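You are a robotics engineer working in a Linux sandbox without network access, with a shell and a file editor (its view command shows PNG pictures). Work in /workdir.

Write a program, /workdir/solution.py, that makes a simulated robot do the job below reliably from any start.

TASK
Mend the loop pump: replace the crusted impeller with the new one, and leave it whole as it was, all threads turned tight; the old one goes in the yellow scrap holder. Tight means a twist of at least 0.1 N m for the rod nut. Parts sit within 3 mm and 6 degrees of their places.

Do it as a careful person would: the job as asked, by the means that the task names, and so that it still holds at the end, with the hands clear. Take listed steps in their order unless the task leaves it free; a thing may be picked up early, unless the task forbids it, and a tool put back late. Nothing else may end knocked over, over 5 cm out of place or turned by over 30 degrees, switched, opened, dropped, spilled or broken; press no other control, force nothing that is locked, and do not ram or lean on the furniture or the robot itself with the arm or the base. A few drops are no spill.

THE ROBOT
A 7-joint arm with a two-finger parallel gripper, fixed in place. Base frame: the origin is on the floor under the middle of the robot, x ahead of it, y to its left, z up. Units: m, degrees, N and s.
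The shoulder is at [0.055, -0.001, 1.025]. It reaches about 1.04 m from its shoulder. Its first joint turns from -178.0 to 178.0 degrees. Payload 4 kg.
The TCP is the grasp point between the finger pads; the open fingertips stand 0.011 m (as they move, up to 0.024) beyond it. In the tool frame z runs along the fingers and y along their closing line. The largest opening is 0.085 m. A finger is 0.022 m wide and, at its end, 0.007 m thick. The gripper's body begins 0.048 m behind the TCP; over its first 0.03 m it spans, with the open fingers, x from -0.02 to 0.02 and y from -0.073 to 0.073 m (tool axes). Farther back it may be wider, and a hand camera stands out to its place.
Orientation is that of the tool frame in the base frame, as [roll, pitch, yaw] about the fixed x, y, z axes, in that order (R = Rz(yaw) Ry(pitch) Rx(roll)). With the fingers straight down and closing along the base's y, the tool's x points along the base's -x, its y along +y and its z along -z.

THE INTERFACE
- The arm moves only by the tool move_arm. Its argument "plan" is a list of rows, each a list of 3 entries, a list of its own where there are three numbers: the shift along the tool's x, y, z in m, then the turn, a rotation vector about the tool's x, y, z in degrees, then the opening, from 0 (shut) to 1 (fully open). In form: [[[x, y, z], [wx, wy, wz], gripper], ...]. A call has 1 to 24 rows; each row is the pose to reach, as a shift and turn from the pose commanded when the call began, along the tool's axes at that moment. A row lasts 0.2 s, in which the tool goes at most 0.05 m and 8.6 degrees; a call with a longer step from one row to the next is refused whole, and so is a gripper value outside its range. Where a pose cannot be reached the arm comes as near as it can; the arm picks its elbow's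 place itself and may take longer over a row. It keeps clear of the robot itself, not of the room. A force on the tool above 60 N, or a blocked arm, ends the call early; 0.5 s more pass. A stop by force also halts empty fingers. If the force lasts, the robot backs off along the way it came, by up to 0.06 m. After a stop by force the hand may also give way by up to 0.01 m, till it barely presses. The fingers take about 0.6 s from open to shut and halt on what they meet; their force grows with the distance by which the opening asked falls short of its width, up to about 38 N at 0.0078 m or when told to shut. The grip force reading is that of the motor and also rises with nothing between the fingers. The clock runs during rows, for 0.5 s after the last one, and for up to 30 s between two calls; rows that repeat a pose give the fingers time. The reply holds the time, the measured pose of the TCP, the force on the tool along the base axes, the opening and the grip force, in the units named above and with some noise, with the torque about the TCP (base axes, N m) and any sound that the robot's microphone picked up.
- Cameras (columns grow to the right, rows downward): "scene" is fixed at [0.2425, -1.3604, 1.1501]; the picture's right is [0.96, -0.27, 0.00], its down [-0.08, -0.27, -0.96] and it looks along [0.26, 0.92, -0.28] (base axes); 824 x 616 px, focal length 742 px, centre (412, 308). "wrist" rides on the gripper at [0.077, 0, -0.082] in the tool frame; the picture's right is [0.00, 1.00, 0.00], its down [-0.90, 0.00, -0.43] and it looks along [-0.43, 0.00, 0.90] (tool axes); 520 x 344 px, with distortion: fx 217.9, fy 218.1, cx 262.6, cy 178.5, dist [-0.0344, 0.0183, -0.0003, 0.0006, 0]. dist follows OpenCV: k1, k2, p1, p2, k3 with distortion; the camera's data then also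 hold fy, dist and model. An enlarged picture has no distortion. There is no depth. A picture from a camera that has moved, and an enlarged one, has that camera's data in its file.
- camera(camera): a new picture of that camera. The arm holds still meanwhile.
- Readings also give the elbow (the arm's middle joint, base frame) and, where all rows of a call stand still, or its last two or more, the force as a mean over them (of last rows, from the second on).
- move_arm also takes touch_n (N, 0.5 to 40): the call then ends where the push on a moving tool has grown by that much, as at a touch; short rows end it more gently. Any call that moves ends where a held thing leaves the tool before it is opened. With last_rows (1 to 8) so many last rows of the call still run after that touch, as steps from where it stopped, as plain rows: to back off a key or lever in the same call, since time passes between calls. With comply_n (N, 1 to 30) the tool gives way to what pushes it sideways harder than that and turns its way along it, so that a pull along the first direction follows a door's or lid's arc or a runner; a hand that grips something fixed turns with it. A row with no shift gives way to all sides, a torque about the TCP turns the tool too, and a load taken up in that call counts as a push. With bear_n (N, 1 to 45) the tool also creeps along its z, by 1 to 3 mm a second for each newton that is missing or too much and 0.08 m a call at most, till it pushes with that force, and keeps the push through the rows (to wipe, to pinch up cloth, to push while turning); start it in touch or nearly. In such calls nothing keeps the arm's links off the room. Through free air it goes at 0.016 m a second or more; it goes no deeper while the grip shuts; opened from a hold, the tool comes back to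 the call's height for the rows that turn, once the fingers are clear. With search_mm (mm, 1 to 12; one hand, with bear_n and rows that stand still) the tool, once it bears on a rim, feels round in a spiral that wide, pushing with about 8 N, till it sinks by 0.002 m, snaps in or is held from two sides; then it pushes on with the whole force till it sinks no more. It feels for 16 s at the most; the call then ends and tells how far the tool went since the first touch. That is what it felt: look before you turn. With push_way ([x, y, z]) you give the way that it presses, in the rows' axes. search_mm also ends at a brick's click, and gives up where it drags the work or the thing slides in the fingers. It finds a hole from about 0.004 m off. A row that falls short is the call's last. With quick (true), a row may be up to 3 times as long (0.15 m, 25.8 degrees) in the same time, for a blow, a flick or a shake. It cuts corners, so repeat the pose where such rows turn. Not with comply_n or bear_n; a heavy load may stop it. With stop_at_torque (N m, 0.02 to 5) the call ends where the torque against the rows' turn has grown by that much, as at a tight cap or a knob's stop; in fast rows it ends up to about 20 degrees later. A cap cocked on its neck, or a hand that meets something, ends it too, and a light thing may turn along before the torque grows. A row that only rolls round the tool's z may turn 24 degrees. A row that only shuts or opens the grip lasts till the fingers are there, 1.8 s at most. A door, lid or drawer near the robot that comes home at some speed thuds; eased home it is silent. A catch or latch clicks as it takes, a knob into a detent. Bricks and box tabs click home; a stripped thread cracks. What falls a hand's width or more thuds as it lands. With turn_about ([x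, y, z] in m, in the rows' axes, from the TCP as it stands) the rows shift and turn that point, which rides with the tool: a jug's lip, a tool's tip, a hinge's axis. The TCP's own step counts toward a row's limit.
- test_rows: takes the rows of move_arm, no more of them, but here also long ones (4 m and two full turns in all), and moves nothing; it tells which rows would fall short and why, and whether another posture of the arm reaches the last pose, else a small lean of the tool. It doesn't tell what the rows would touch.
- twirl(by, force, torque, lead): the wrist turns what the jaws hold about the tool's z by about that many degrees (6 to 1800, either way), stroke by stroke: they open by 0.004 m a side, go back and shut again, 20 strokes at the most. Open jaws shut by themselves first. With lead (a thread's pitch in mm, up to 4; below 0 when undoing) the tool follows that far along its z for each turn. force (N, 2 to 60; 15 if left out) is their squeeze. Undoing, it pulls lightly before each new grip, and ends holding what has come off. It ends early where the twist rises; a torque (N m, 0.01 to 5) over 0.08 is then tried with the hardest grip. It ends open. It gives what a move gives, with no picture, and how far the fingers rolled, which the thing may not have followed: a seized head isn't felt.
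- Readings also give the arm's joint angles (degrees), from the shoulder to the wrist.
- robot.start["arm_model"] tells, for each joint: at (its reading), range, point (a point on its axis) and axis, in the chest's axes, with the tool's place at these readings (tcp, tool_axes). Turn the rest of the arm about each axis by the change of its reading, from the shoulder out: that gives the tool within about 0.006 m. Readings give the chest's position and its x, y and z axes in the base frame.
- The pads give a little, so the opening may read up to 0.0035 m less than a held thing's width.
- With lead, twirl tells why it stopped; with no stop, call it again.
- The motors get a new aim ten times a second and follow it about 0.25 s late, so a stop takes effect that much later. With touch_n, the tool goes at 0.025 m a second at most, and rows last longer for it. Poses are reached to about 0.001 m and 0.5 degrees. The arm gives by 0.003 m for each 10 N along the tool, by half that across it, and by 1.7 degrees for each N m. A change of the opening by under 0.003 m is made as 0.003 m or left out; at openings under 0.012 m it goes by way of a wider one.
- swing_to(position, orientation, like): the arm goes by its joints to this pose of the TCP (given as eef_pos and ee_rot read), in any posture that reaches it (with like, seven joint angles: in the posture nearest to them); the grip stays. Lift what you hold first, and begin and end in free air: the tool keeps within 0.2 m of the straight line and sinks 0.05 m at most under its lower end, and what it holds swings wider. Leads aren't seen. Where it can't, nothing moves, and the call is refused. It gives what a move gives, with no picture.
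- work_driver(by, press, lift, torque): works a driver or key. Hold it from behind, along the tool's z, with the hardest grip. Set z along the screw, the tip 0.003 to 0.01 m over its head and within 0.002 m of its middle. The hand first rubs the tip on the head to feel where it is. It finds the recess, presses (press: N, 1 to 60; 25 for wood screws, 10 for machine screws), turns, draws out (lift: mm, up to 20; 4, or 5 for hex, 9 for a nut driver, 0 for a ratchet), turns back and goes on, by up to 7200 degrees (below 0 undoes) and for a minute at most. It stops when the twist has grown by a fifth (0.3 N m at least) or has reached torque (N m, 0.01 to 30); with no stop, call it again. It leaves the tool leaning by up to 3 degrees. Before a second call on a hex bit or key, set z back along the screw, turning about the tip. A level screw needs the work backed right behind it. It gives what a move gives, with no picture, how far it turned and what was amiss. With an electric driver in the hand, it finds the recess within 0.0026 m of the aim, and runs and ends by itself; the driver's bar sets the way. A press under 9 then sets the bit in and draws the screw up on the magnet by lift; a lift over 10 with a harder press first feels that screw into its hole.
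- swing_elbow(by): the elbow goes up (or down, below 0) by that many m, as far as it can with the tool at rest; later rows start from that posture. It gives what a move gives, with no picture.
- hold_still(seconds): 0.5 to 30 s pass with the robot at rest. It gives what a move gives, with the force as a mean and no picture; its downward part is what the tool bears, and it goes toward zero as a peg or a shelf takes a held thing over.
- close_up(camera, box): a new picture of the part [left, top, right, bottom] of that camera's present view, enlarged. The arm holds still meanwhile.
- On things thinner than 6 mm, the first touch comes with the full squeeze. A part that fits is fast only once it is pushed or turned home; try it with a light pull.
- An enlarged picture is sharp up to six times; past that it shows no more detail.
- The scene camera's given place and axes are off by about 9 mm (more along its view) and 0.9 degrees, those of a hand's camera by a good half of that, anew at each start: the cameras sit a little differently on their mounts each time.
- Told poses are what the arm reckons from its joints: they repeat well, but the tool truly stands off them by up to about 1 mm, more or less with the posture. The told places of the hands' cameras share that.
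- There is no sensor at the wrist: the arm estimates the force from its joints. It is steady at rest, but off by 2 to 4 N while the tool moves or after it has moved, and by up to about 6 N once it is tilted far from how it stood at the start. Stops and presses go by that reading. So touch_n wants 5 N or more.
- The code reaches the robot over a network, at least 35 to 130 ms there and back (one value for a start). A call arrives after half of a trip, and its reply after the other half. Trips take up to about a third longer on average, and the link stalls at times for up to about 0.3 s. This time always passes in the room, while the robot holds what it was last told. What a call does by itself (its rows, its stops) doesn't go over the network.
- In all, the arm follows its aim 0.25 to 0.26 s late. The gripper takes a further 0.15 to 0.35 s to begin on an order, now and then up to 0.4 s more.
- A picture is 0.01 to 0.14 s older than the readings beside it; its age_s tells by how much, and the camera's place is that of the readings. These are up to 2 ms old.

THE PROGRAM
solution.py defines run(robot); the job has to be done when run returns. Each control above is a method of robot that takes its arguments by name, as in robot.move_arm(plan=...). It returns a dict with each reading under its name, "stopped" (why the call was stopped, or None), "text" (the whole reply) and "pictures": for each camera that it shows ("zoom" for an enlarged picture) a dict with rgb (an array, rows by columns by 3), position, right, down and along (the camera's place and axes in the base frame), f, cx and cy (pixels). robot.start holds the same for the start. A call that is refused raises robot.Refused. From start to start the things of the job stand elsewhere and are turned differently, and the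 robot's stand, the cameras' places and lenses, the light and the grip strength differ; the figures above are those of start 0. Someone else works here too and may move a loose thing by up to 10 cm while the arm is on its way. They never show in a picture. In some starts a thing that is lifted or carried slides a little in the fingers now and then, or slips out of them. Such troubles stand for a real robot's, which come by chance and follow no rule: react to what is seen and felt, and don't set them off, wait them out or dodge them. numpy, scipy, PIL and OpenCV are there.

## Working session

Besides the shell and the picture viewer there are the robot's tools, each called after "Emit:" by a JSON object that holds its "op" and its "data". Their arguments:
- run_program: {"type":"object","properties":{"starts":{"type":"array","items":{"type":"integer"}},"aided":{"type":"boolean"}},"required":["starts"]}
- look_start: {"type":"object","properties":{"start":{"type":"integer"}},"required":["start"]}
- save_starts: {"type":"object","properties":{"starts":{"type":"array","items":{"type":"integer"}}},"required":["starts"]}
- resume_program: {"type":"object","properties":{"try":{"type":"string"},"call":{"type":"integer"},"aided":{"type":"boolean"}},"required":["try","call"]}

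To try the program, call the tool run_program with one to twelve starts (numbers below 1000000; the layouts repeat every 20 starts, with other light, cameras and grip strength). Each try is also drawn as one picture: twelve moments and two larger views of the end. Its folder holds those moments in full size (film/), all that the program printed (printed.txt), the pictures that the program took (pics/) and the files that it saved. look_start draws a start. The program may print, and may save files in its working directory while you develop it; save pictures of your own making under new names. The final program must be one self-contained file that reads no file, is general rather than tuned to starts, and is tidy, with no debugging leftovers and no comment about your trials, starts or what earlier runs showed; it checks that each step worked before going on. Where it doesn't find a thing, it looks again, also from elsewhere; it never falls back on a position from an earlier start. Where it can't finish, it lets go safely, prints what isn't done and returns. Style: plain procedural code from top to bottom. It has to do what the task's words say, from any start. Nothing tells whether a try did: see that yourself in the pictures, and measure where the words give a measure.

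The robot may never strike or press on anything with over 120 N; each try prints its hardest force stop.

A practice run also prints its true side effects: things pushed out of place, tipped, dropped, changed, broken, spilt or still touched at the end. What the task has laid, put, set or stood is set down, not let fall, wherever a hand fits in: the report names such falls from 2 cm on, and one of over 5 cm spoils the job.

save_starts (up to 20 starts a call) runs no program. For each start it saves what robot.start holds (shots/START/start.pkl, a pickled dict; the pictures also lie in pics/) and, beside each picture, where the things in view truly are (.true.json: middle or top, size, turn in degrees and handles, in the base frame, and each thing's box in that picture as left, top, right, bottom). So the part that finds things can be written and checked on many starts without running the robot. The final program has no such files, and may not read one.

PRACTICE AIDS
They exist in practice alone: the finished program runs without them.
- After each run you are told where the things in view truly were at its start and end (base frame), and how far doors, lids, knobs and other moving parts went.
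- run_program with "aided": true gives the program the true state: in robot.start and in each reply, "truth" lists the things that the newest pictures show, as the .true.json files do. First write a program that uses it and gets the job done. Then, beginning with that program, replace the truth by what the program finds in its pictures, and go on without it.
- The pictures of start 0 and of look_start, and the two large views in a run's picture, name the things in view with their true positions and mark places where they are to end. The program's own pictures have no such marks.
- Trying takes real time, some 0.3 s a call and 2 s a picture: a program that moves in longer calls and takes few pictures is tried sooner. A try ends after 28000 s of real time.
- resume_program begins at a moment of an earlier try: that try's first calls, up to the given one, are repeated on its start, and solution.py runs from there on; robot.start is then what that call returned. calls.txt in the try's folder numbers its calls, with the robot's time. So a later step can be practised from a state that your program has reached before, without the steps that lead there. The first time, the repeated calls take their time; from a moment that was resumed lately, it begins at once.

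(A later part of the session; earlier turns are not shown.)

View /tmp/m71.png

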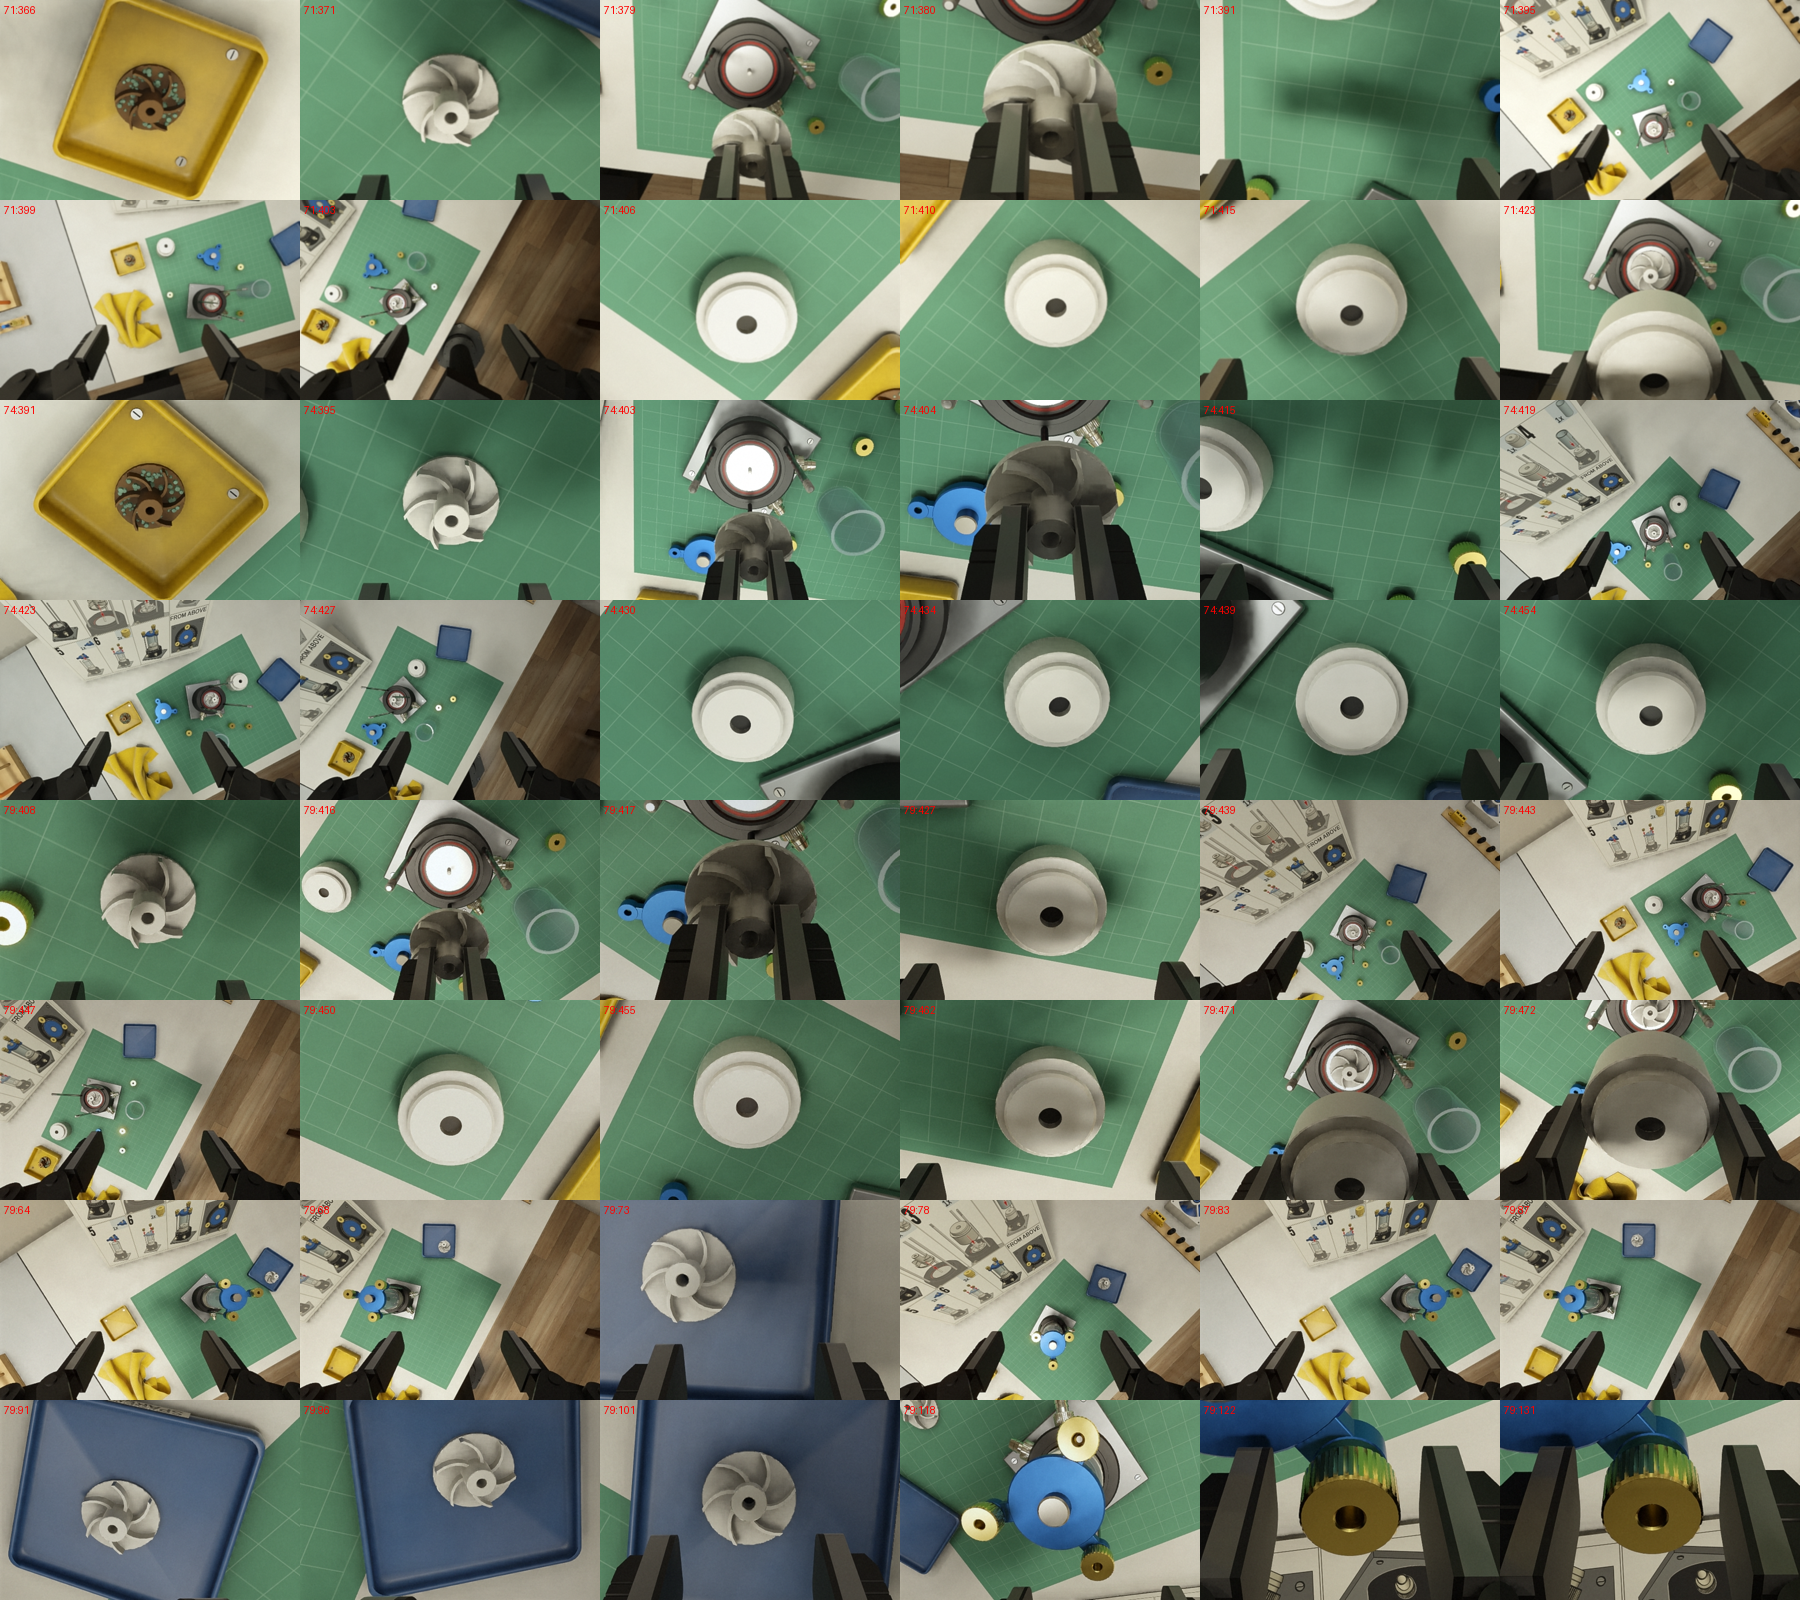

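```bash
cd /workdir && sed -n '/^def pick/,/^def [a-oq-z]/p' solution.py | head -120; grep -n "^def " solution.py | sed -n 85,148p
```

```text
def pick_up(part):
    """Take a part off the bench in whatever way it can be had. Gives the tilt with which it can be set down again."""
    way = look_at_part(part)
    part.lost = part.fallen
    tool = part.pose @ inverse(way.grip)
    summit = carried(part.pose, part.form.points)[:, 2].max()
    approach(raised(tool, summit + 0.011 - carried(tool, finger_tip(way.width) * UP)[2]), way, way.width + ROOM)
    reach_down(tool)
    grasp(part, part.pose, way.width)
    part.fallen, part.lost = tilt_of(part.pose) > 20, False
    go(raised(arm.aim, 0.015), 0.01)
    return round(tilt_of(part.pose)) - way.turn if part.fallen else 0


def take_off_bench(part):
832:def calibrate():
855:def remember_bench():
865:def blank_others(shot, part):
873:def changes(before, shot, part):
885:def before_leaflet(points):
890:def hand_balls(gap):
902:def obstacles(but, tight=False):
915:def clearance(tool, gap, standing):
927:def gripping(part, point, yaw, lean=0.0):
935:def gripping_girth(part, pose, tool, width, turn):
952:def upright_ways(part, pose, leans=(0,)):
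959:def turning_ways(part, pose):
972:def carrying_ways(part, pose, shifts=(0.0,)):
984:def look_post(tool):
989:def roomiest(part, ways, tight=False):
1005:def choose_grip(part):
1018:def choose_spot(part, now, width, tilt=0):
1041:def keep_places():
1050:def snap_past_held(points, margin=0.008):
1057:def look_at_pump(post, level, gap=None):
1072:def look_at_rod_tips():
1078:def seek_pump():
1087:def look_at_part(part):
1113:def examine(part, point):
1134:def likely_spots(part):
1153:def seek_part(part):
1179:def mislay(part, last_pose):
1190:def look_in_hand():
1208:def sits_square(part):
1217:def reach_down(tool):
1227:def approach(tool, way, gap):
1236:def grasp(part, pose, width):
1247:def let_go():
1252:def rise_clear():
1257:def gaps_between_rods():
1261:def between_rods():
1266:def over_pump(part, yaw):
1272:def grip_on_pump(part, yaw):
1286:def lift_off(part):
1298:def take_off(part):
1305:def pick_up(part):
1319:def take_off_bench(part):
1329:def set_down(pose):
1342:def park(tilt=0):
1346:def scrap():
1357:def shift_pump(goal):
1374:def insert(part, yaw, rest=0.0):
1407:def feel_way_in():
1412:def install(part):
1426:def come_round_nut(nut, wound):
1436:def grip_nut(nut, wound):
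1454:def comes_away(nut):
1468:def undo(nut):
1481:def do_up(nut):
1507:def tighten(nut):
1525:def prepare(robot):
1536:def get_bearings():
1544:def make_ready():
1554:def bring_near(part):
1558:def remove(part):
1569:def finish():
1578:def persist(step, *args):
1592:def let_go_safely():
1605:def run(robot):
```

```bash
cd /workdir && sed -n 1087,1112p solution.py; sed -n 1179,1256p solution.py; sed -n 1319,1345p solution.py; sed -n 1374,1425p solution.py; sed -n 1578,1604p solution.py; sed -n '/^def go(/,/^def [a-f]/p' solution.py | head -50
```

```text
def look_at_part(part):
    """Measure a part on the bench from over it, following it if it has been moved. Gives the way to grip it."""
    for attempt in range(6):
        if part.fallen and not part.lost:
            pose, score = examine(part, floor_under(part, part.pose))
            part.pose, part.lost = (pose, False) if score > 0.44 else (part.pose, True)
        if part.lost:
            seek_part(part)
        way = choose_grip(part)
        post = look_post(way.pose @ inverse(way.grip))
        close_by = apart(origin(post), origin(arm.aim)) < 0.025 and angle_between(post, arm.aim) < 10
        if not close_by:
            travel(post, way.width + 2 * ROOM, descend=False)
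        approach(post, way, way.width + 2 * ROOM)
        shot = snap(carried(way.pose, part.loose_form.points), 0.02)
        part.pose = way.pose
        pose, score = fit_resting([shot], part, way.pose, 0.012 if part.fallen else 0.02)
        if score < (0.33 if part.fallen else 0.55):
            part.lost, part.fallen = True, part.fallen or attempt > 0
            continue
        part.pose = pose
        if apart(middle_of(part, pose), middle_of(part, way.pose)) < (0.012 if way.room > ENOUGH_ROOM else 0.005):
            return way
    raise Stuck(f'the {part.name} was not found')


def mislay(part, last_pose):
    """Note that a part has fallen from a pose, and how likely it is to have landed on its seat."""
    point = origin(last_pose)
    part.pose = upright((*point[:2], bench.z), facing(last_pose))
    part.on_pump, part.fallen, part.lost = False, True, True
    if apart(point, origin(seat_of(part))) < 0.02:
        part.seat_odds = 0.67
    else:
        part.seat_odds = 0.44 if apart(point, origin(pump.pose)) < 0.09 else -1.0


def look_in_hand():
    """Measure how the held part sits in the fingers; it may have slid or swung between the pads."""
    part = arm.held
    shot = snap(carried(arm.tool @ part.grip, part.form.points), 0.01)
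    firm, loose = np.array([3, 3, 0, 0, 0, 3 * part.keyed]), np.array([3, 3, 2, 2, 2, 3 * part.keyed])
    as_gripped = turned(shot.tool @ part.grip, (-3, 0, 3) if part.keyed else (0,))
    pose = refine([shot], part.form, search([shot], part.form, as_gripped, 0.004), firm)
    pinch = frame((0, 0, finger_tip(part.width) - 0.006))
    slid = [shot.tool @ pinch @ frame((0, 0, dz * MM), (0, pitch, 0)) @ inverse(pinch) @ part.grip
            for dz in range(-4, 15, 3) for pitch in range(-24, 25, 6)]
    other = max((refine([shot], part.form, guess, loose) for guess in (pose, search([shot], part.form, slid, 0.008))),
                key=lambda laying: likeness(shot, part.form, laying))
    if likeness(shot, part.form, other) > likeness(shot, part.form, pose) + 0.06 \
            and (abs(other[2, 3] - pose[2, 3]) > 0.0015 or tilt_of(inverse(pose) @ other) > 2.5):
        pose = other
    part.grip = inverse(shot.tool) @ pose


def sits_square(part):
    """Whether the held part sits in the fingers as it should for fitting."""
    look_in_hand()
    return tilt_of(frame(turn=(180, 0, 0)) @ part.grip) < 2.5 and abs(part.grip[0, 3] - part.ahead) < 0.0015 \
        and abs(part.grip[2, 3] - part.grip_z) < 0.003


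# ---- taking and setting down -----------------------------------------------------------------------------------------

def reach_down(tool):
    """Lower the open fingers slowly to a pose. They must meet nothing; a touch counts if it is felt twice."""
    for _ in range(2):
        if not feel(tool) or np.linalg.norm(origin(arm.tool) - origin(tool)) < 0.002:
            return
        nudge(0.004)
    bench.failed.append(tool)
    raise Again


def approach(tool, way, gap):
    """Come to a pose on the way to a grip; feel the way there if room is short or the part has fallen."""
    if way.sure:
        go(tool, gap=gap)
    else:
        jaws(gap)
        reach_down(tool)


def grasp(part, pose, width):
    """Shut the jaws on a part that is in this pose."""
    arm.width = width
    jaws(0.0)
    if not -0.004 < arm.gap - width < 0.003:
        raise Again
    part.grip = inverse(arm.tool) @ pose
    part.grip[1, 3] -= middle_of(part, part.grip)[1]
    arm.held = part


def let_go():
    arm.held = None
    jaws(arm.width + ROOM)


def rise_clear():
    """Draw the empty hand straight up until it is over the pump's height."""
    go(raised(arm.aim, max(bench.z + 0.21 - arm.aim[2, 3], 0.01)), 0.015)


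def take_off_bench(part):
    """Take a part with the hand upright. If it has fallen over, or the hand has to lean to it, put that right first."""
    for _ in range(7):
        tilt = pick_up(part)
        if not part.fallen and np.linalg.norm(yaw_and_lean(arm.aim)[1]) < 5:
            return
        park(tilt)
    raise Stuck(f'the {part.name} cannot be stood up')


def set_down(pose):
    """Lower the held part until it rests in this pose, and let go."""
    part = arm.held
    travel(raised(pose, 0.018) @ inverse(part.grip))
    if not any(feel(raised(pose, -depth) @ inverse(part.grip), 5, 0.003) for depth in (0.008, 0.02)):
        raise Again
    yaw, lean = yaw_and_lean(arm.aim)
    part.pose, part.grip_yaw = pose, yaw - yaw_of(pose) if np.linalg.norm(lean) < 5 else None
    part.lost, part.seat_odds, part.leads, part.blanks = False, -1.0, [], []
    let_go()
    go(raised(arm.aim, part.height + 0.04 - part.grip_z), 0.015)


def park(tilt=0):
    set_down(choose_spot(arm.held, arm.aim @ arm.held.grip, arm.width, tilt))


def insert(part, yaw, rest=0.0):
    """Slide the held part on until it stands rest over its seat, with the tool at the yaw() if the part is round."""
    def holding(height):
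        pose = raised(seat_of(part), height)
        turn = wrap(yaw() - yaw_and_lean(pose @ inverse(part.grip))[0])
        if part.keyed:
            turn = 120 * round(turn / 120) if abs(wrist_angle(yaw() - turn, origin(pose))) > 150 else 0
        return pose @ frame(turn=turn * UP) @ inverse(part.grip)

    def height():
        return (arm.tool @ part.grip)[2, 3] - seat_of(part)[2, 3]
    over_rods = ROD_TIP - part.seat[2]
    for _ in range(3):
        look_at_pump(lambda: holding(over_rods + 0.028), min(part.seat[2] + part.entry, ROD_TIP))
        if over_rods < 0.03:
            look_at_rod_tips()
        if not sits_square(part):
            break
        go(holding(over_rods + 0.006), 0.01)
        if over_rods > 0.03:
            feel(holding(part.entry + 0.004))
        feel(holding(rest - 0.006), 5, 0.002)
        for _ in range(2):
            if rest + 0.001 < height() < part.entry + 0.002:
                feel_way_in()
        if height() < rest + 0.001:
            part.on_pump, part.pose = True, None
            return
        go(raised(arm.aim, max(part.entry + 0.004 - height(), 0.002)), 0.003, free=False)
    park()
    raise Again


def feel_way_in():
    """The held part stands on a rim: feel round for the way in, pressing lightly."""
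    start_from(arm.robot.move_arm(plan=[[[0, 0, 0], [0, 0, 0], 0.0]] * 3, bear_n=8, search_mm=2))


def install(part):
    take_off_bench(part)
    insert(part, between_rods)
    let_go()
    rise_clear()


# ---- the nuts --------------------------------------------------------------------------------------------------------

STROKE = 320
THREAD = 0.005
LEAD = PITCH * STROKE / 360


def persist(step, *args):
    """Do a step, and again from its start if the part is missed or gets away."""
    for _ in range(8):
        try:
            return step(*args)
        except Again:
            dropped, arm.held = arm.held, None
            jaws(max(arm.opening, arm.width + ROOM))
            if dropped and not dropped.on_pump:
                mislay(dropped, arm.tool @ dropped.grip)
            rise_clear()
    raise Stuck('eight tries at it came to nothing')


def let_go_safely():
    """Put down what the hand holds, on a free spot or else right where it is, and draw the hand clear."""
    with contextlib.suppress(Stuck, Again, arm.robot.Refused):
        if arm.held and not arm.held.on_pump:
            park()
    with contextlib.suppress(Again):
        if arm.held:
            feel(raised(arm.aim, bench.z - arm.aim[2, 3]))
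    if arm.held:
        let_go()
    rise_clear()


def go(goal, step=STRIDE, **options):
    """Move straight to a pose, rolling the way that keeps the wrist within its range."""
    here, there = origin(arm.aim), origin(goal)
    yaw, goal_yaw = yaw_and_lean(arm.aim)[0], yaw_and_lean(goal)[0]
    tilt = turn_of(arm.aim @ inverse(pointing(here, yaw)))
    goal_tilt = turn_of(goal @ inverse(pointing(here, goal_yaw)))
    turn = wrap(goal_yaw - yaw)
    if abs(turn) > 10 or apart(here, there) > 0.06:
        turn = wrist_angle(goal_yaw, there) - winding() + azimuth(there) - azimuth(here)
    least = max(1, math.ceil(np.linalg.norm(there - here) / step), math.ceil(abs(turn) / 8.2))
    for count in range(least, least + 30):
        path = [leaned_into_reach(frame(here + s * (there - here), tilt + s * (goal_tilt - tilt))
                                  @ pointing((0, 0, 0), yaw + s * turn)) for s in np.arange(1, count + 1) / count]
        if all(angle_between(a, b) < 8.3 for a, b in zip([arm.aim] + path, path)):
            break
    return follow(path, **options)


def feel(goal, force=6, step=0.004):
```

```bash
cd /workdir && ls runs | sed -n 's/.*_start//p' | sort -n | uniq | tr '\n' ' '; echo; cmp solution.py runs/037_start60/solution.py && echo same-as-037
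```

```text
0 1 2 3 4 5 6 7 8 9 10 11 12 13 14 15 16 17 18 19 20 21 22 23 24 25 26 27 28 29 30 31 32 33 34 35 36 37 38 39 41 44 45 46 48 49 52 53 56 60 62 63 67 70 71 74 75 77 79 96 113 
same-as-037
```

Emit:
{"op": "run_program", "data": {"starts": [61,64,65,66,68,69,72,78]}}

```text
start 61: the program ran to its end; ended at 1355 s after 724 calls; force stops 0; side effects: none; picture: runs/038_start61/film.png
truly, at the start (base frame, m): loop pump middle [0.417, -0.363, 0.823], turned -98.0 degrees; new impeller middle [0.577, -0.665, 0.754], turned -98.0 degrees; pump cover middle [0.42, -0.364, 0.811], turned -98.0 degrees; reservoir tube middle [0.42, -0.364, 0.856], turned -98.0 degrees; reservoir top middle [0.43, -0.365, 0.897], turned -98.0 degrees; rod nut middle [0.46, -0.369, 0.907], turned -98.0 degrees; rod nut middle [0.405, -0.327, 0.907], turned -98.0 degrees; rod nut middle [0.396, -0.396, 0.907], turned -98.0 degrees; yellow scrap holder top [0.685, -0.13, 0.744], turned -90.0 degrees
truly, at the end (base frame, m): loop pump middle [0.418, -0.364, 0.823], turned -97.0 degrees; pump cover middle [0.421, -0.364, 0.811], turned -97.0 degrees; reservoir tube middle [0.42, -0.364, 0.856], turned -98.0 degrees; reservoir top middle [0.43, -0.366, 0.897], turned -98.0 degrees; rod nut middle [0.46, -0.369, 0.907], turned -88.0 degrees; rod nut middle [0.405, -0.327, 0.907], turned -90.0 degrees; rod nut middle [0.396, -0.396, 0.907], turned -101.0 degrees; crusted impeller middle [0.683, -0.133, 0.754], turned -90.0 degrees; yellow scrap holder top [0.685, -0.13, 0.744], turned -90.0 degrees; drip towel middle [0.47, -0.077, 0.76], its own corners [[0.411, -0.049, 0.741], [0.444, -0.163, 0.741], [0.513, -0.171, 0.741], [0.566, 0.038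, 0.742]], 29% lying open; leaflet middle [0.803, -0.469, 0.873], turned -95.0 degrees
The new impeller is in, the pump is whole and tight, and the old impeller is in the scrap holder.

start 64: the program ran to its end; ended at 1926 s after 909 calls; force stops 0; side effects: none; picture: runs/038_start64/film.png
truly, at the start (base frame, m): loop pump middle [0.496, -0.425, 0.823], turned -66.0 degrees; new impeller middle [0.427, -0.674, 0.754], turned -82.0 degrees; pump cover middle [0.499, -0.424, 0.811], turned -66.0 degrees; reservoir tube middle [0.499, -0.424, 0.856], turned -66.0 degrees; reservoir top middle [0.508, -0.42, 0.897], turned -66.0 degrees; rod nut middle [0.535, -0.408, 0.907], turned -66.0 degrees; rod nut middle [0.466, -0.4, 0.907], turned -66.0 degrees; rod nut middle [0.494, -0.463, 0.907], turned -66.0 degrees; yellow scrap holder top [0.635, -0.13, 0.744], turned -90.0 degrees; drip towel middle [0.42, -0.077, 0.76], its own corners [[0.361, -0.049, 0.741], [0.394, -0.163, 0.741], [0.463, -0.171, 0.741], [0.516, 0.038, 0.742]], 29% lying open
truly, at the end (base frame, m): loop pump middle [0.493, -0.425, 0.823], turned -67.0 degrees; pump cover middle [0.496, -0.425, 0.811], turned -72.0 degrees; reservoir tube middle [0.496, -0.425, 0.856], turned -66.0 degrees; reservoir top middle [0.505, -0.421, 0.897], turned -67.0 degrees; rod nut middle [0.533, -0.408, 0.907], turned -39.0 degrees; rod nut middle [0.464, -0.4, 0.907], turned -41.0 degrees; rod nut middle [0.491, -0.464, 0.907], turned -50.0 degrees; crusted impeller middle [0.633, -0.133, 0.754], turned -68.0 degrees; yellow scrap holder top [0.635, -0.13, 0.744], turned -90.0 degrees; blue spares tray middle [0.447, -0.69, 0.746], turned -82.0 degrees; leaflet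 middle [0.868, -0.347, 0.873], turned -87.0 degrees
The new impeller is in, the pump is whole and tight, and the old impeller is in the scrap holder.

start 65: the program ran to its end; ended at 1426 s after 714 calls; force stops 0; side effects: none; picture: runs/038_start65/film.png
truly, at the start (base frame, m): loop pump middle [0.504, -0.505, 0.823], turned -54.0 degrees; new impeller middle [0.531, -0.697, 0.754], turned -105.0 degrees; pump cover middle [0.507, -0.504, 0.811], turned -54.0 degrees; reservoir tube middle [0.507, -0.504, 0.856], turned -54.0 degrees; reservoir top middle [0.515, -0.498, 0.897], turned -54.0 degrees; rod nut middle [0.539, -0.48, 0.907], turned -54.0 degrees; rod nut middle [0.47, -0.487, 0.907], turned -54.0 degrees; rod nut middle [0.511, -0.543, 0.907], turned -54.0 degrees; yellow scrap holder top [0.735, -0.18, 0.744], turned -90.0 degrees
truly, at the end (base frame, m): loop pump middle [0.505, -0.503, 0.823], turned -55.0 degrees; pump cover middle [0.508, -0.502, 0.811], turned -55.0 degrees; reservoir tube middle [0.508, -0.502, 0.856], turned -55.0 degrees; reservoir top middle [0.516, -0.496, 0.897], turned -56.0 degrees; rod nut middle [0.541, -0.479, 0.907], turned -42.0 degrees; rod nut middle [0.471, -0.484, 0.907], turned -46.0 degrees; rod nut middle [0.511, -0.541, 0.907], turned -53.0 degrees; crusted impeller middle [0.732, -0.184, 0.754], turned -89.0 degrees; yellow scrap holder top [0.735, -0.18, 0.744], turned -90.0 degrees; blue spares tray middle [0.543, -0.719, 0.746], turned -105.0 degrees; leaflet middle [0.818, -0.535, 0.873], turned -102.0 degrees
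The new impeller is in, the pump is whole and tight, and the old impeller is in the scrap holder.

start 66: the program ran to its end; ended at 1328 s after 665 calls; force stops 0; side effects: none; picture: runs/038_start66/film.png
truly, at the start (base frame, m): loop pump middle [0.381, -0.351, 0.823], turned -17.0 degrees; new impeller middle [0.533, -0.678, 0.754], turned -120.0 degrees; pump cover middle [0.382, -0.348, 0.811], turned -17.0 degrees; reservoir tube middle [0.382, -0.348, 0.856], turned -17.0 degrees; reservoir top middle [0.385, -0.339, 0.897], turned -17.0 degrees; rod nut middle [0.393, -0.31, 0.907], turned -17.0 degrees; rod nut middle [0.343, -0.357, 0.907], turned -17.0 degrees; rod nut middle [0.409, -0.377, 0.907], turned -17.0 degrees; yellow scrap holder top [0.635, -0.13, 0.744], turned -90.0 degrees
truly, at the end (base frame, m): loop pump middle [0.384, -0.35, 0.823], turned -16.0 degrees; pump cover middle [0.385, -0.347, 0.811], turned -16.0 degrees; reservoir tube middle [0.385, -0.346, 0.856], turned -16.0 degrees; reservoir top middle [0.388, -0.337, 0.897], turned -17.0 degrees; rod nut middle [0.396, -0.309, 0.907], turned 0.0 degrees; rod nut middle [0.345, -0.357, 0.907], turned -54.0 degrees; rod nut middle [0.412, -0.376, 0.907], turned -8.0 degrees; crusted impeller middle [0.635, -0.134, 0.754], turned -60.0 degrees; yellow scrap holder top [0.635, -0.13, 0.744], turned -90.0 degrees; drip towel middle [0.42, -0.077, 0.76], its own corners [[0.361, -0.049, 0.741], [0.394, -0.163, 0.741], [0.463, -0.171, 0.741], [0.516, 0.038, 0.742]], 29% lying open
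The new impeller is in, the pump is whole and tight, and the old impeller is in the scrap holder.

start 68: the program ran to its end; ended at 1326 s after 679 calls; force stops 0; side effects: none; picture: runs/038_start68/film.png
truly, at the start (base frame, m): loop pump middle [0.444, -0.55, 0.823], turned -62.0 degrees; new impeller middle [0.535, -0.755, 0.754], turned -90.0 degrees; pump cover middle [0.446, -0.549, 0.811], turned -62.0 degrees; reservoir tube middle [0.446, -0.549, 0.856], turned -62.0 degrees; reservoir top middle [0.455, -0.544, 0.897], turned -62.0 degrees; rod nut middle [0.482, -0.53, 0.907], turned -62.0 degrees; rod nut middle [0.412, -0.528, 0.907], turned -62.0 degrees; rod nut middle [0.445, -0.589, 0.907], turned -62.0 degrees; yellow scrap holder top [0.685, -0.23, 0.744], turned -90.0 degrees
truly, at the end (base frame, m): loop pump middle [0.443, -0.55, 0.823], turned -62.0 degrees; pump cover middle [0.446, -0.548, 0.811], turned -62.0 degrees; reservoir tube middle [0.446, -0.548, 0.856], turned -62.0 degrees; reservoir top middle [0.455, -0.544, 0.897], turned -62.0 degrees; rod nut middle [0.481, -0.53, 0.907], turned -55.0 degrees; rod nut middle [0.412, -0.527, 0.907], turned -59.0 degrees; rod nut middle [0.444, -0.589, 0.907], turned -60.0 degrees; crusted impeller middle [0.684, -0.234, 0.754], turned -83.0 degrees; yellow scrap holder top [0.685, -0.23, 0.744], turned -90.0 degrees; blue spares tray middle [0.553, -0.773, 0.746], turned -90.0 degrees
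The new impeller is in, the pump is whole and tight, and the old impeller is in the scrap holder.

start 69: the program ran to its end; ended at 1348 s after 680 calls; force stops 0; side effects: none; picture: runs/038_start69/film.png
truly, at the start (base frame, m): loop pump middle [0.515, -0.451, 0.823], turned -61.0 degrees; new impeller middle [0.533, -0.799, 0.754], turned -60.0 degrees; pump cover middle [0.518, -0.45, 0.811], turned -61.0 degrees; reservoir tube middle [0.518, -0.45, 0.856], turned -61.0 degrees; reservoir top middle [0.526, -0.445, 0.897], turned -61.0 degrees; rod nut middle [0.553, -0.43, 0.907], turned -61.0 degrees; rod nut middle [0.483, -0.429, 0.907], turned -61.0 degrees; rod nut middle [0.517, -0.49, 0.907], turned -61.0 degrees; yellow scrap holder top [0.635, -0.23, 0.744], turned -90.0 degrees; drip towel middle [0.42, -0.177, 0.76], its own corners [[0.361, -0.149, 0.741], [0.394, -0.263, 0.741], [0.463, -0.271, 0.741], [0.516, -0.062, 0.742]], 29% lying open
truly, at the end (base frame, m): loop pump middle [0.516, -0.451, 0.823], turned -60.0 degrees; pump cover middle [0.518, -0.45, 0.811], turned -60.0 degrees; reservoir tube middle [0.518, -0.45, 0.856], turned -61.0 degrees; reservoir top middle [0.527, -0.446, 0.897], turned -61.0 degrees; rod nut middle [0.553, -0.43, 0.907], turned -45.0 degrees; rod nut middle [0.483, -0.43, 0.907], turned -49.0 degrees; rod nut middle [0.518, -0.49, 0.907], turned -52.0 degrees; crusted impeller middle [0.634, -0.234, 0.754], turned -89.0 degrees; yellow scrap holder top [0.635, -0.23, 0.744], turned -90.0 degrees; leaflet middle [0.815, -0.443, 0.873], turned -99.0 degrees; drip towel middle [0.42, -0.177, 0.76], its own corners [[0.361, -0.149, 0.741], [0.394, -0.263, 0.741],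 [0.463, -0.271, 0.741], [0.516, -0.062, 0.742]], 29% lying open
The new impeller is in, the pump is whole and tight, and the old impeller is in the scrap holder.

start 72: the program ran to its end; ended at 1251 s after 655 calls; force stops 0; side effects: none; picture: runs/038_start72/film.png
truly, at the start (base frame, m): loop pump middle [0.313, -0.456, 0.823], turned -112.0 degrees; new impeller middle [0.376, -0.742, 0.754], turned -89.0 degrees; pump cover middle [0.316, -0.457, 0.811], turned -112.0 degrees; reservoir tube middle [0.316, -0.457, 0.856], turned -112.0 degrees; reservoir top middle [0.325, -0.461, 0.897], turned -112.0 degrees; rod nut middle [0.353, -0.472, 0.907], turned -112.0 degrees; rod nut middle [0.31, -0.418, 0.907], turned -112.0 degrees; rod nut middle [0.285, -0.482, 0.907], turned -112.0 degrees; yellow scrap holder top [0.585, -0.23, 0.744], turned -90.0 degrees
truly, at the end (base frame, m): loop pump middle [0.313, -0.456, 0.823], turned -112.0 degrees; pump cover middle [0.316, -0.457, 0.811], turned -113.0 degrees; reservoir tube middle [0.316, -0.457, 0.856], turned -112.0 degrees; reservoir top middle [0.325, -0.461, 0.897], turned -113.0 degrees; rod nut middle [0.353, -0.472, 0.907], turned -105.0 degrees; rod nut middle [0.31, -0.417, 0.907], turned -95.0 degrees; rod nut middle [0.284, -0.481, 0.907], turned -114.0 degrees; crusted impeller middle [0.584, -0.232, 0.754], turned -89.0 degrees; yellow scrap holder top [0.585, -0.23, 0.744], turned -90.0 degrees; drip towel middle [0.37, -0.177, 0.76], its own corners [[0.311, -0.149, 0.741], [0.344, -0.263, 0.741], [0.413, -0.271, 0.741], [0.466, -0.062, 0.742]], 29% lying open; blue spares tray middle [0.394, -0.76, 0.746], turned -89.0 degrees; leaflet middle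 [0.701, -0.516, 0.873], turned -106.0 degrees
The new impeller is in, the pump is whole and tight, and the old impeller is in the scrap holder.

start 78: the program ran to its end; ended at 1283 s after 674 calls; force stops 0; side effects: none; picture: runs/038_start78/film.png
truly, at the start (base frame, m): loop pump middle [0.403, -0.365, 0.823], turned -88.0 degrees; new impeller middle [0.553, -0.688, 0.754], turned -100.0 degrees; pump cover middle [0.405, -0.364, 0.811], turned -88.0 degrees; reservoir tube middle [0.405, -0.364, 0.856], turned -88.0 degrees; reservoir top middle [0.415, -0.364, 0.897], turned -88.0 degrees; rod nut middle [0.445, -0.363, 0.907], turned -88.0 degrees; rod nut middle [0.384, -0.331, 0.907], turned -88.0 degrees; rod nut middle [0.387, -0.4, 0.907], turned -88.0 degrees; yellow scrap holder top [0.685, -0.13, 0.744], turned -90.0 degrees
truly, at the end (base frame, m): loop pump middle [0.403, -0.364, 0.823], turned -88.0 degrees; pump cover middle [0.406, -0.364, 0.811], turned -88.0 degrees; reservoir tube middle [0.406, -0.364, 0.856], turned -87.0 degrees; reservoir top middle [0.416, -0.364, 0.897], turned -88.0 degrees; rod nut middle [0.445, -0.363, 0.907], turned -93.0 degrees; rod nut middle [0.384, -0.33, 0.907], turned -138.0 degrees; rod nut middle [0.387, -0.4, 0.907], turned -147.0 degrees; crusted impeller middle [0.685, -0.133, 0.754], turned -88.0 degrees; yellow scrap holder top [0.685, -0.13, 0.744], turned -90.0 degrees; drip towel middle [0.47, -0.077, 0.76], its own corners [[0.411, -0.049, 0.741], [0.444, -0.163, 0.741], [0.513, -0.171, 0.741], [0.566, 0.038, 0.742]], 29% lying open
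The new impeller is in, the pump is whole and tight, and the old impeller is in the scrap holder.
```

```bash
cd /workdir && for s in 61 64 65 66 68 69 72 78; do d=runs/038_start$s; echo "== $s $(awk '{print $4}' $d/calls.txt | sort | uniq -c | sort -rn | awk '{printf "%s=%s ", $2, $1}') swings: $(grep swing_to $d/calls.txt | awk '{printf "%s ", $1}')"; done
python3 - <<'E'
from PIL import Image, ImageDraw
import glob
def mos(files, out, cols, w):
    h=w*2//3
    rows=(len(files)+cols-1)//cols
    M=Image.new('RGB',(cols*w,rows*h))
    for i,(tag,f) in enumerate(files):
        im=Image.open(f).convert('RGB'); im.thumbnail((w,h))
        ImageDraw.Draw(im).text((3,3),tag,fill=(255,0,0))
        M.paste(im,((i%cols)*w,(i//cols)*h))
    M.save(out)
def around(s):
    calls=[l.split() for l in open(f'runs/038_start{s}/calls.txt')]
    pics=sorted(glob.glob(f'runs/038_start{s}/pics/*_zoom.png'), key=lambda f:int(f.split('/')[-1].split('_')[0]))
    cu=[int(c[0]) for c in calls if c[3]=='close_up']
    sw=[int(c[0]) for c in calls if c[3]=='swing_to'][4:]
    print(s,len(pics),len(cu),sw)
    out=[]
    for k in sw[::3]:
        i=next(j for j,c in enumerate(cu) if c>k)
        out+=[(f'{s}:{cu[j]}',pics[j]) for j in range(i-3,i+5)]
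    return out
files=around(64)+around(61)+around(65)
mos(files,'/tmp/m64.png',8,240)
E
```

```text
== 61 move_arm=499 close_up=112 hold_still=97 swing_to=10 twirl=6  swings: 2 34 38 42 59 63 67 428 432 436 
== 64 move_arm=624 close_up=145 hold_still=125 twirl=8 swing_to=7  swings: 2 34 38 42 336 340 344 
== 65 move_arm=501 close_up=106 hold_still=92 twirl=11 swing_to=4  swings: 2 44 48 52 
== 66 move_arm=468 close_up=101 hold_still=86 twirl=6 swing_to=4  swings: 2 34 38 42 
== 68 move_arm=481 close_up=101 hold_still=87 twirl=6 swing_to=4  swings: 2 44 48 52 
== 69 move_arm=482 close_up=101 hold_still=87 twirl=6 swing_to=4  swings: 2 33 37 41 
== 72 move_arm=460 close_up=100 hold_still=85 twirl=6 swing_to=4  swings: 2 34 38 42 
== 78 move_arm=475 close_up=102 hold_still=87 twirl=6 swing_to=4  swings: 2 34 38 42 
64 145 145 [336, 340, 344]
61 112 112 [59, 63, 67, 428, 432, 436]
65 106 106 []
```

View /tmp/m64.png

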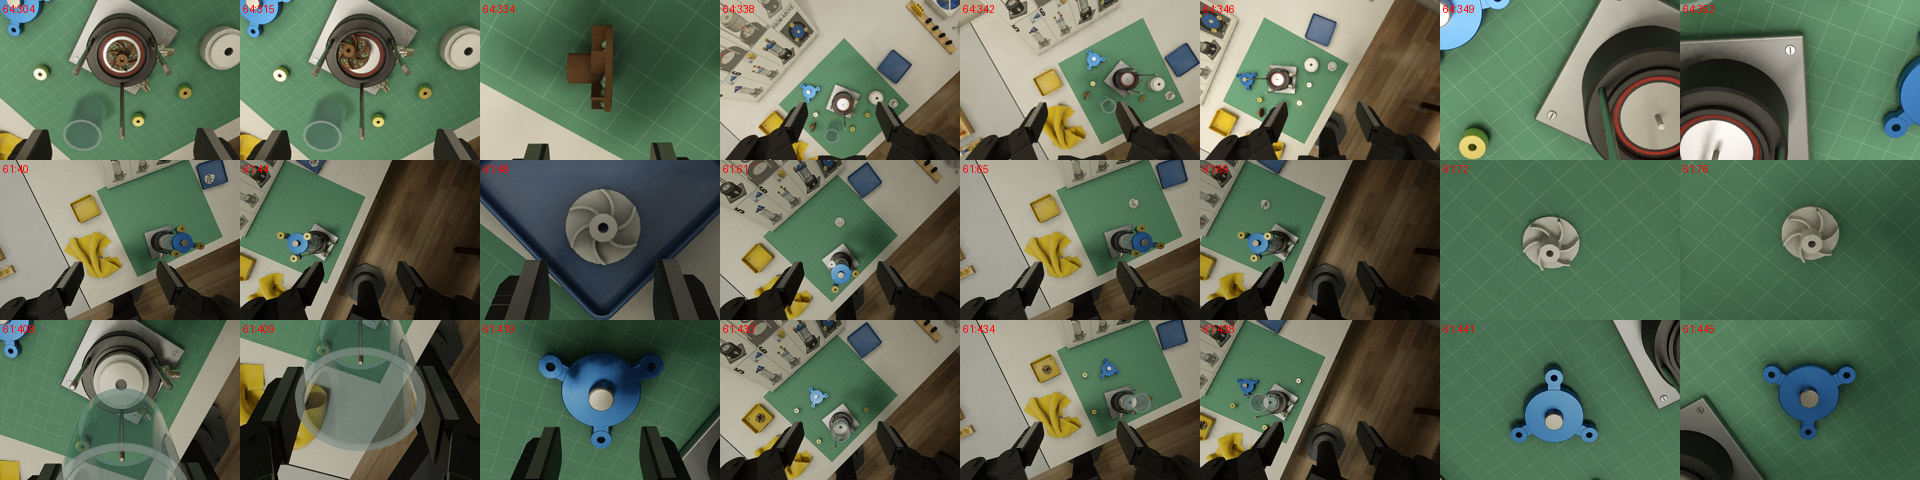

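View /workdir/runs/038_start64/film.png

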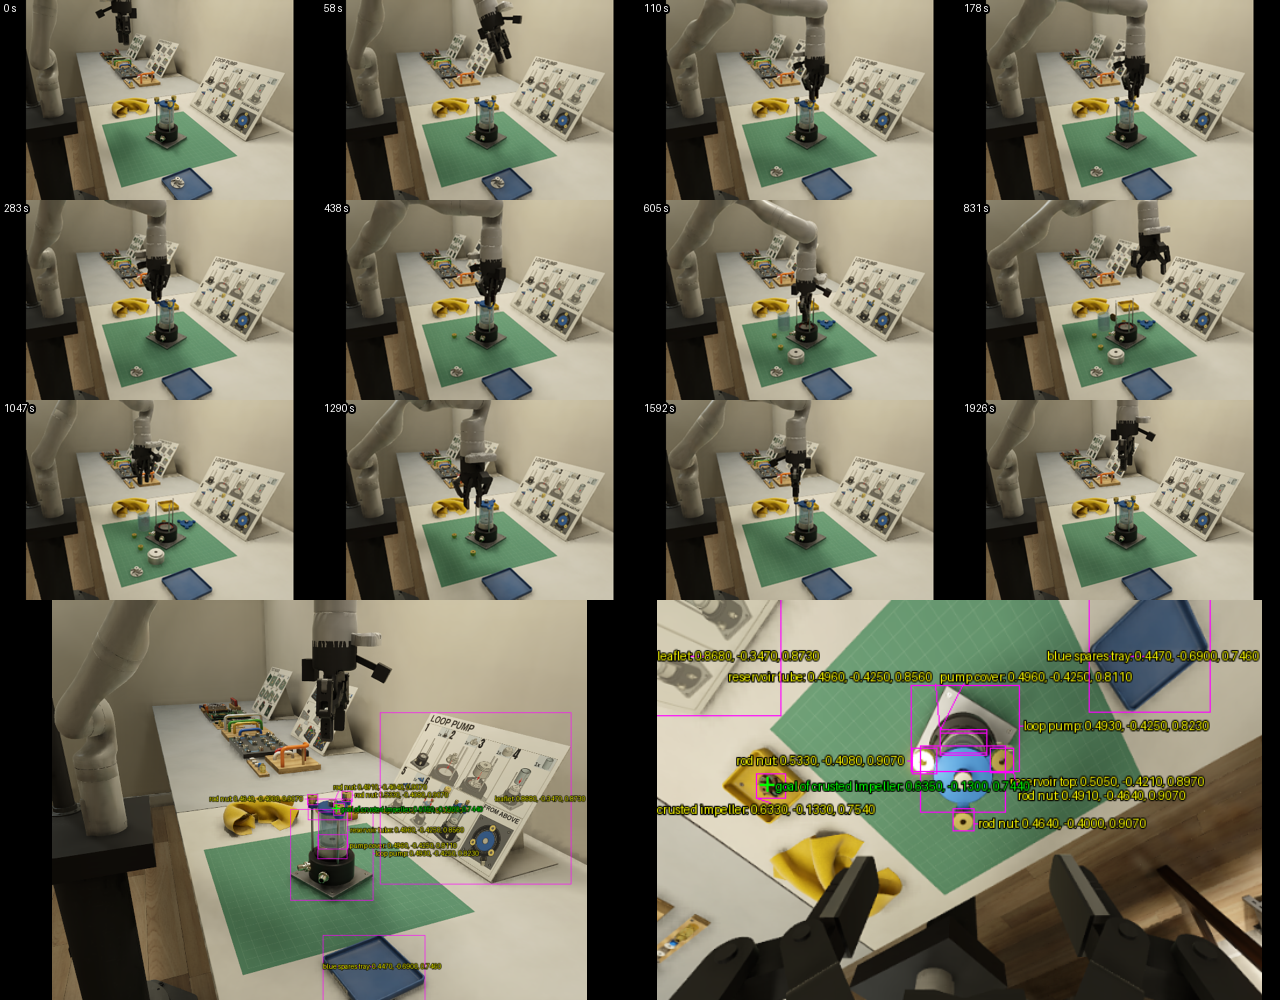

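```bash
cd /workdir && python3 - <<'E'
from PIL import Image, ImageDraw
import glob
s=64
calls=[l.split() for l in open(f'runs/038_start{s}/calls.txt')]
pics=sorted(glob.glob(f'runs/038_start{s}/pics/*_zoom.png'), key=lambda f:int(f.split('/')[-1].split('_')[0]))
cu=[int(c[0]) for c in calls if c[3]=='close_up']
sel=[(str(c),p) for c,p in zip(cu,pics) if 300<c<580]
cols,w=8,240;h=160
M=Image.new('RGB',(cols*w,((len(sel)+cols-1)//cols)*h))
for i,(t,f) in enumerate(sel):
    im=Image.open(f).convert('RGB'); im.thumbnail((w,h)); ImageDraw.Draw(im).text((3,3),t,fill=(255,0,0))
    M.paste(im,((i%cols)*w,(i//cols)*h))
M.save('/tmp/m64b.png')
E
sed -n 47,60p runs/038_start61/calls.txt | tr '\n' ';'; echo; sed -n 418,429p runs/038_start61/calls.txt | tr '\n' ';'; echo; sed -n 303,337p runs/038_start64/calls.txt | tr '\n' ';'; echo; cmp solution.py runs/038_start64/solution.py && echo same
```

```text
47 70.6 s hold_still;48 70.7 s close_up;49 72.5 s move_arm;50 74.0 s move_arm;51 75.2 s move_arm;52 76.1 s move_arm;53 77.8 s move_arm;54 80.5 s move_arm;55 82.1 s move_arm;56 83.3 s move_arm;57 86.0 s move_arm;58 87.8 s move_arm;59 91.4 s swing_to;60 92.4 s hold_still;
418 743.5 s hold_still;419 743.5 s close_up;420 745.2 s move_arm;421 747.0 s move_arm;422 748.1 s move_arm;423 749.2 s move_arm;424 750.9 s move_arm;425 752.2 s move_arm;426 753.2 s move_arm;427 754.9 s move_arm;428 757.8 s swing_to;429 758.9 s hold_still;
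303 592.0 s hold_still;304 592.2 s close_up;305 594.0 s move_arm;306 599.4 s move_arm;307 601.9 s move_arm;308 603.1 s move_arm;309 604.8 s move_arm;310 606.9 s move_arm;311 608.2 s move_arm;312 609.1 s move_arm;313 610.9 s move_arm;314 612.0 s hold_still;315 612.2 s close_up;316 613.7 s move_arm;317 618.4 s move_arm;318 621.1 s move_arm;319 622.0 s move_arm;320 623.0 s move_arm;321 628.6 s move_arm;322 630.1 s move_arm;323 631.6 s move_arm;324 633.9 s move_arm;325 634.7 s move_arm;326 637.4 s move_arm;327 639.1 s move_arm;328 641.3 s move_arm;329 642.6 s move_arm;330 643.6 s move_arm;331 644.9 s move_arm;332 647.1 s move_arm;333 648.3 s hold_still;334 648.4 s close_up;335 651.2 s move_arm;336 653.5 s swing_to;337 654.7 s hold_still;
same
```

View /tmp/m64b.png

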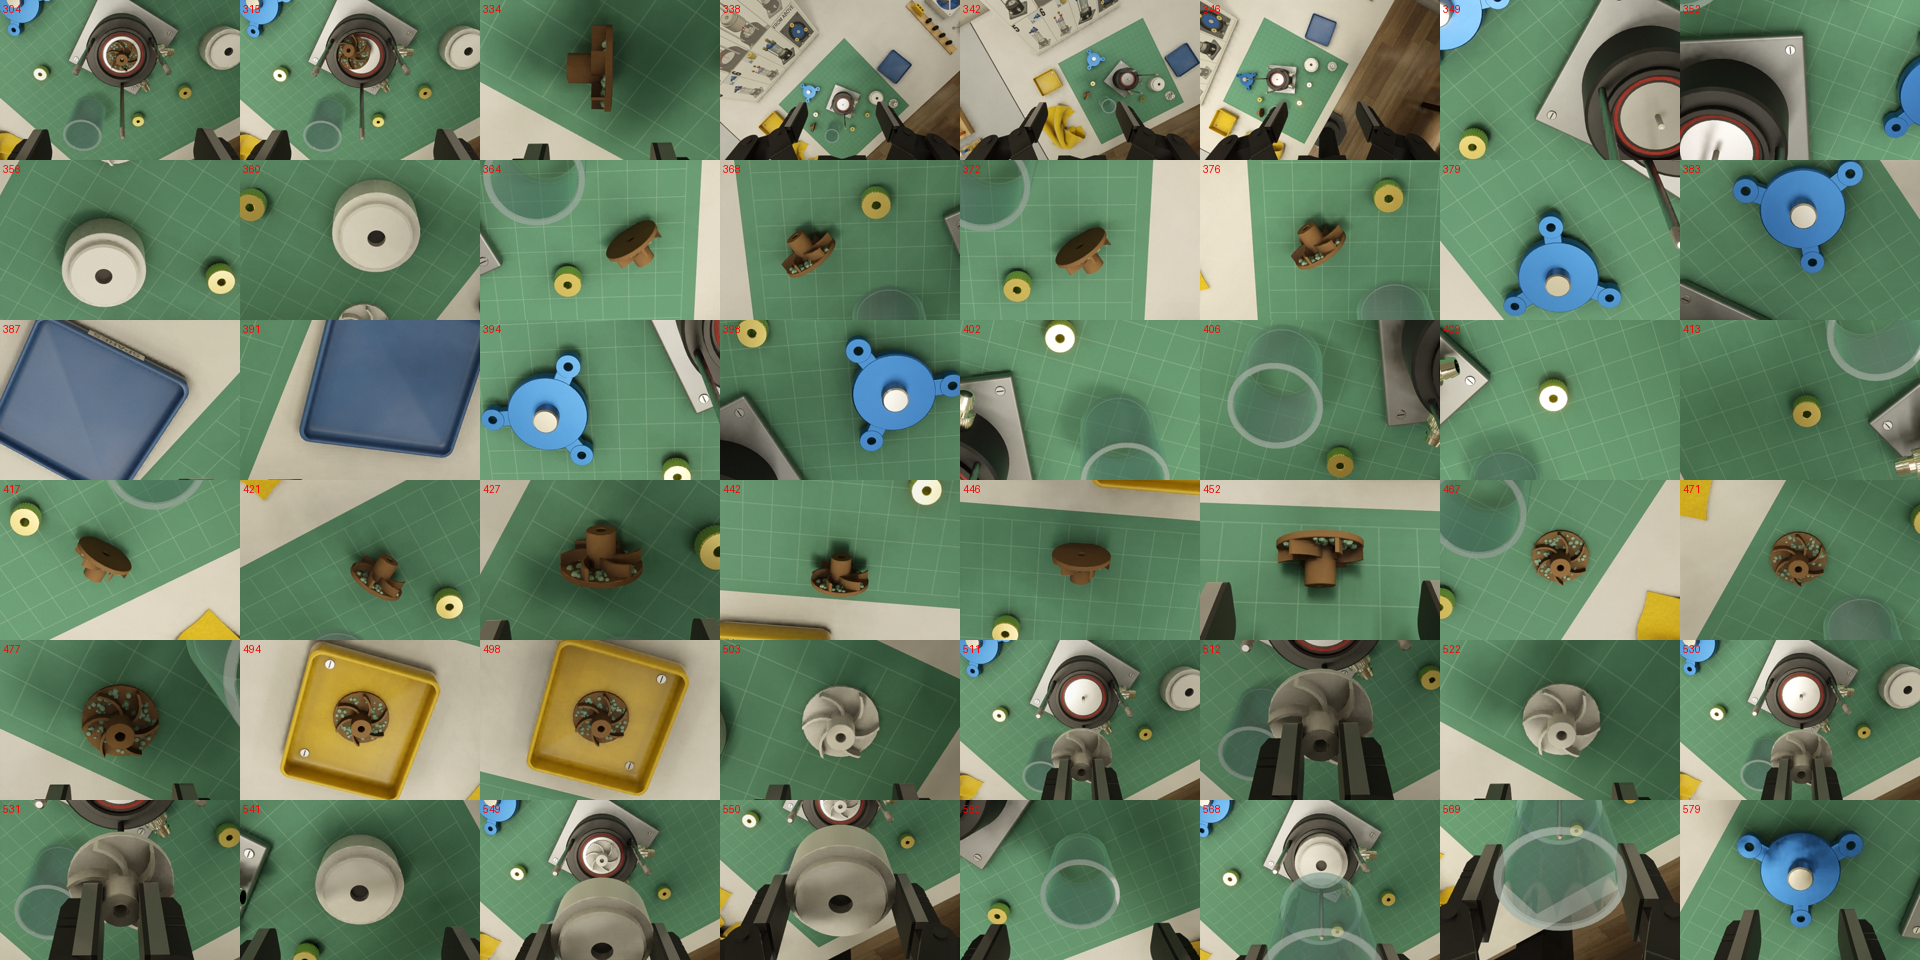

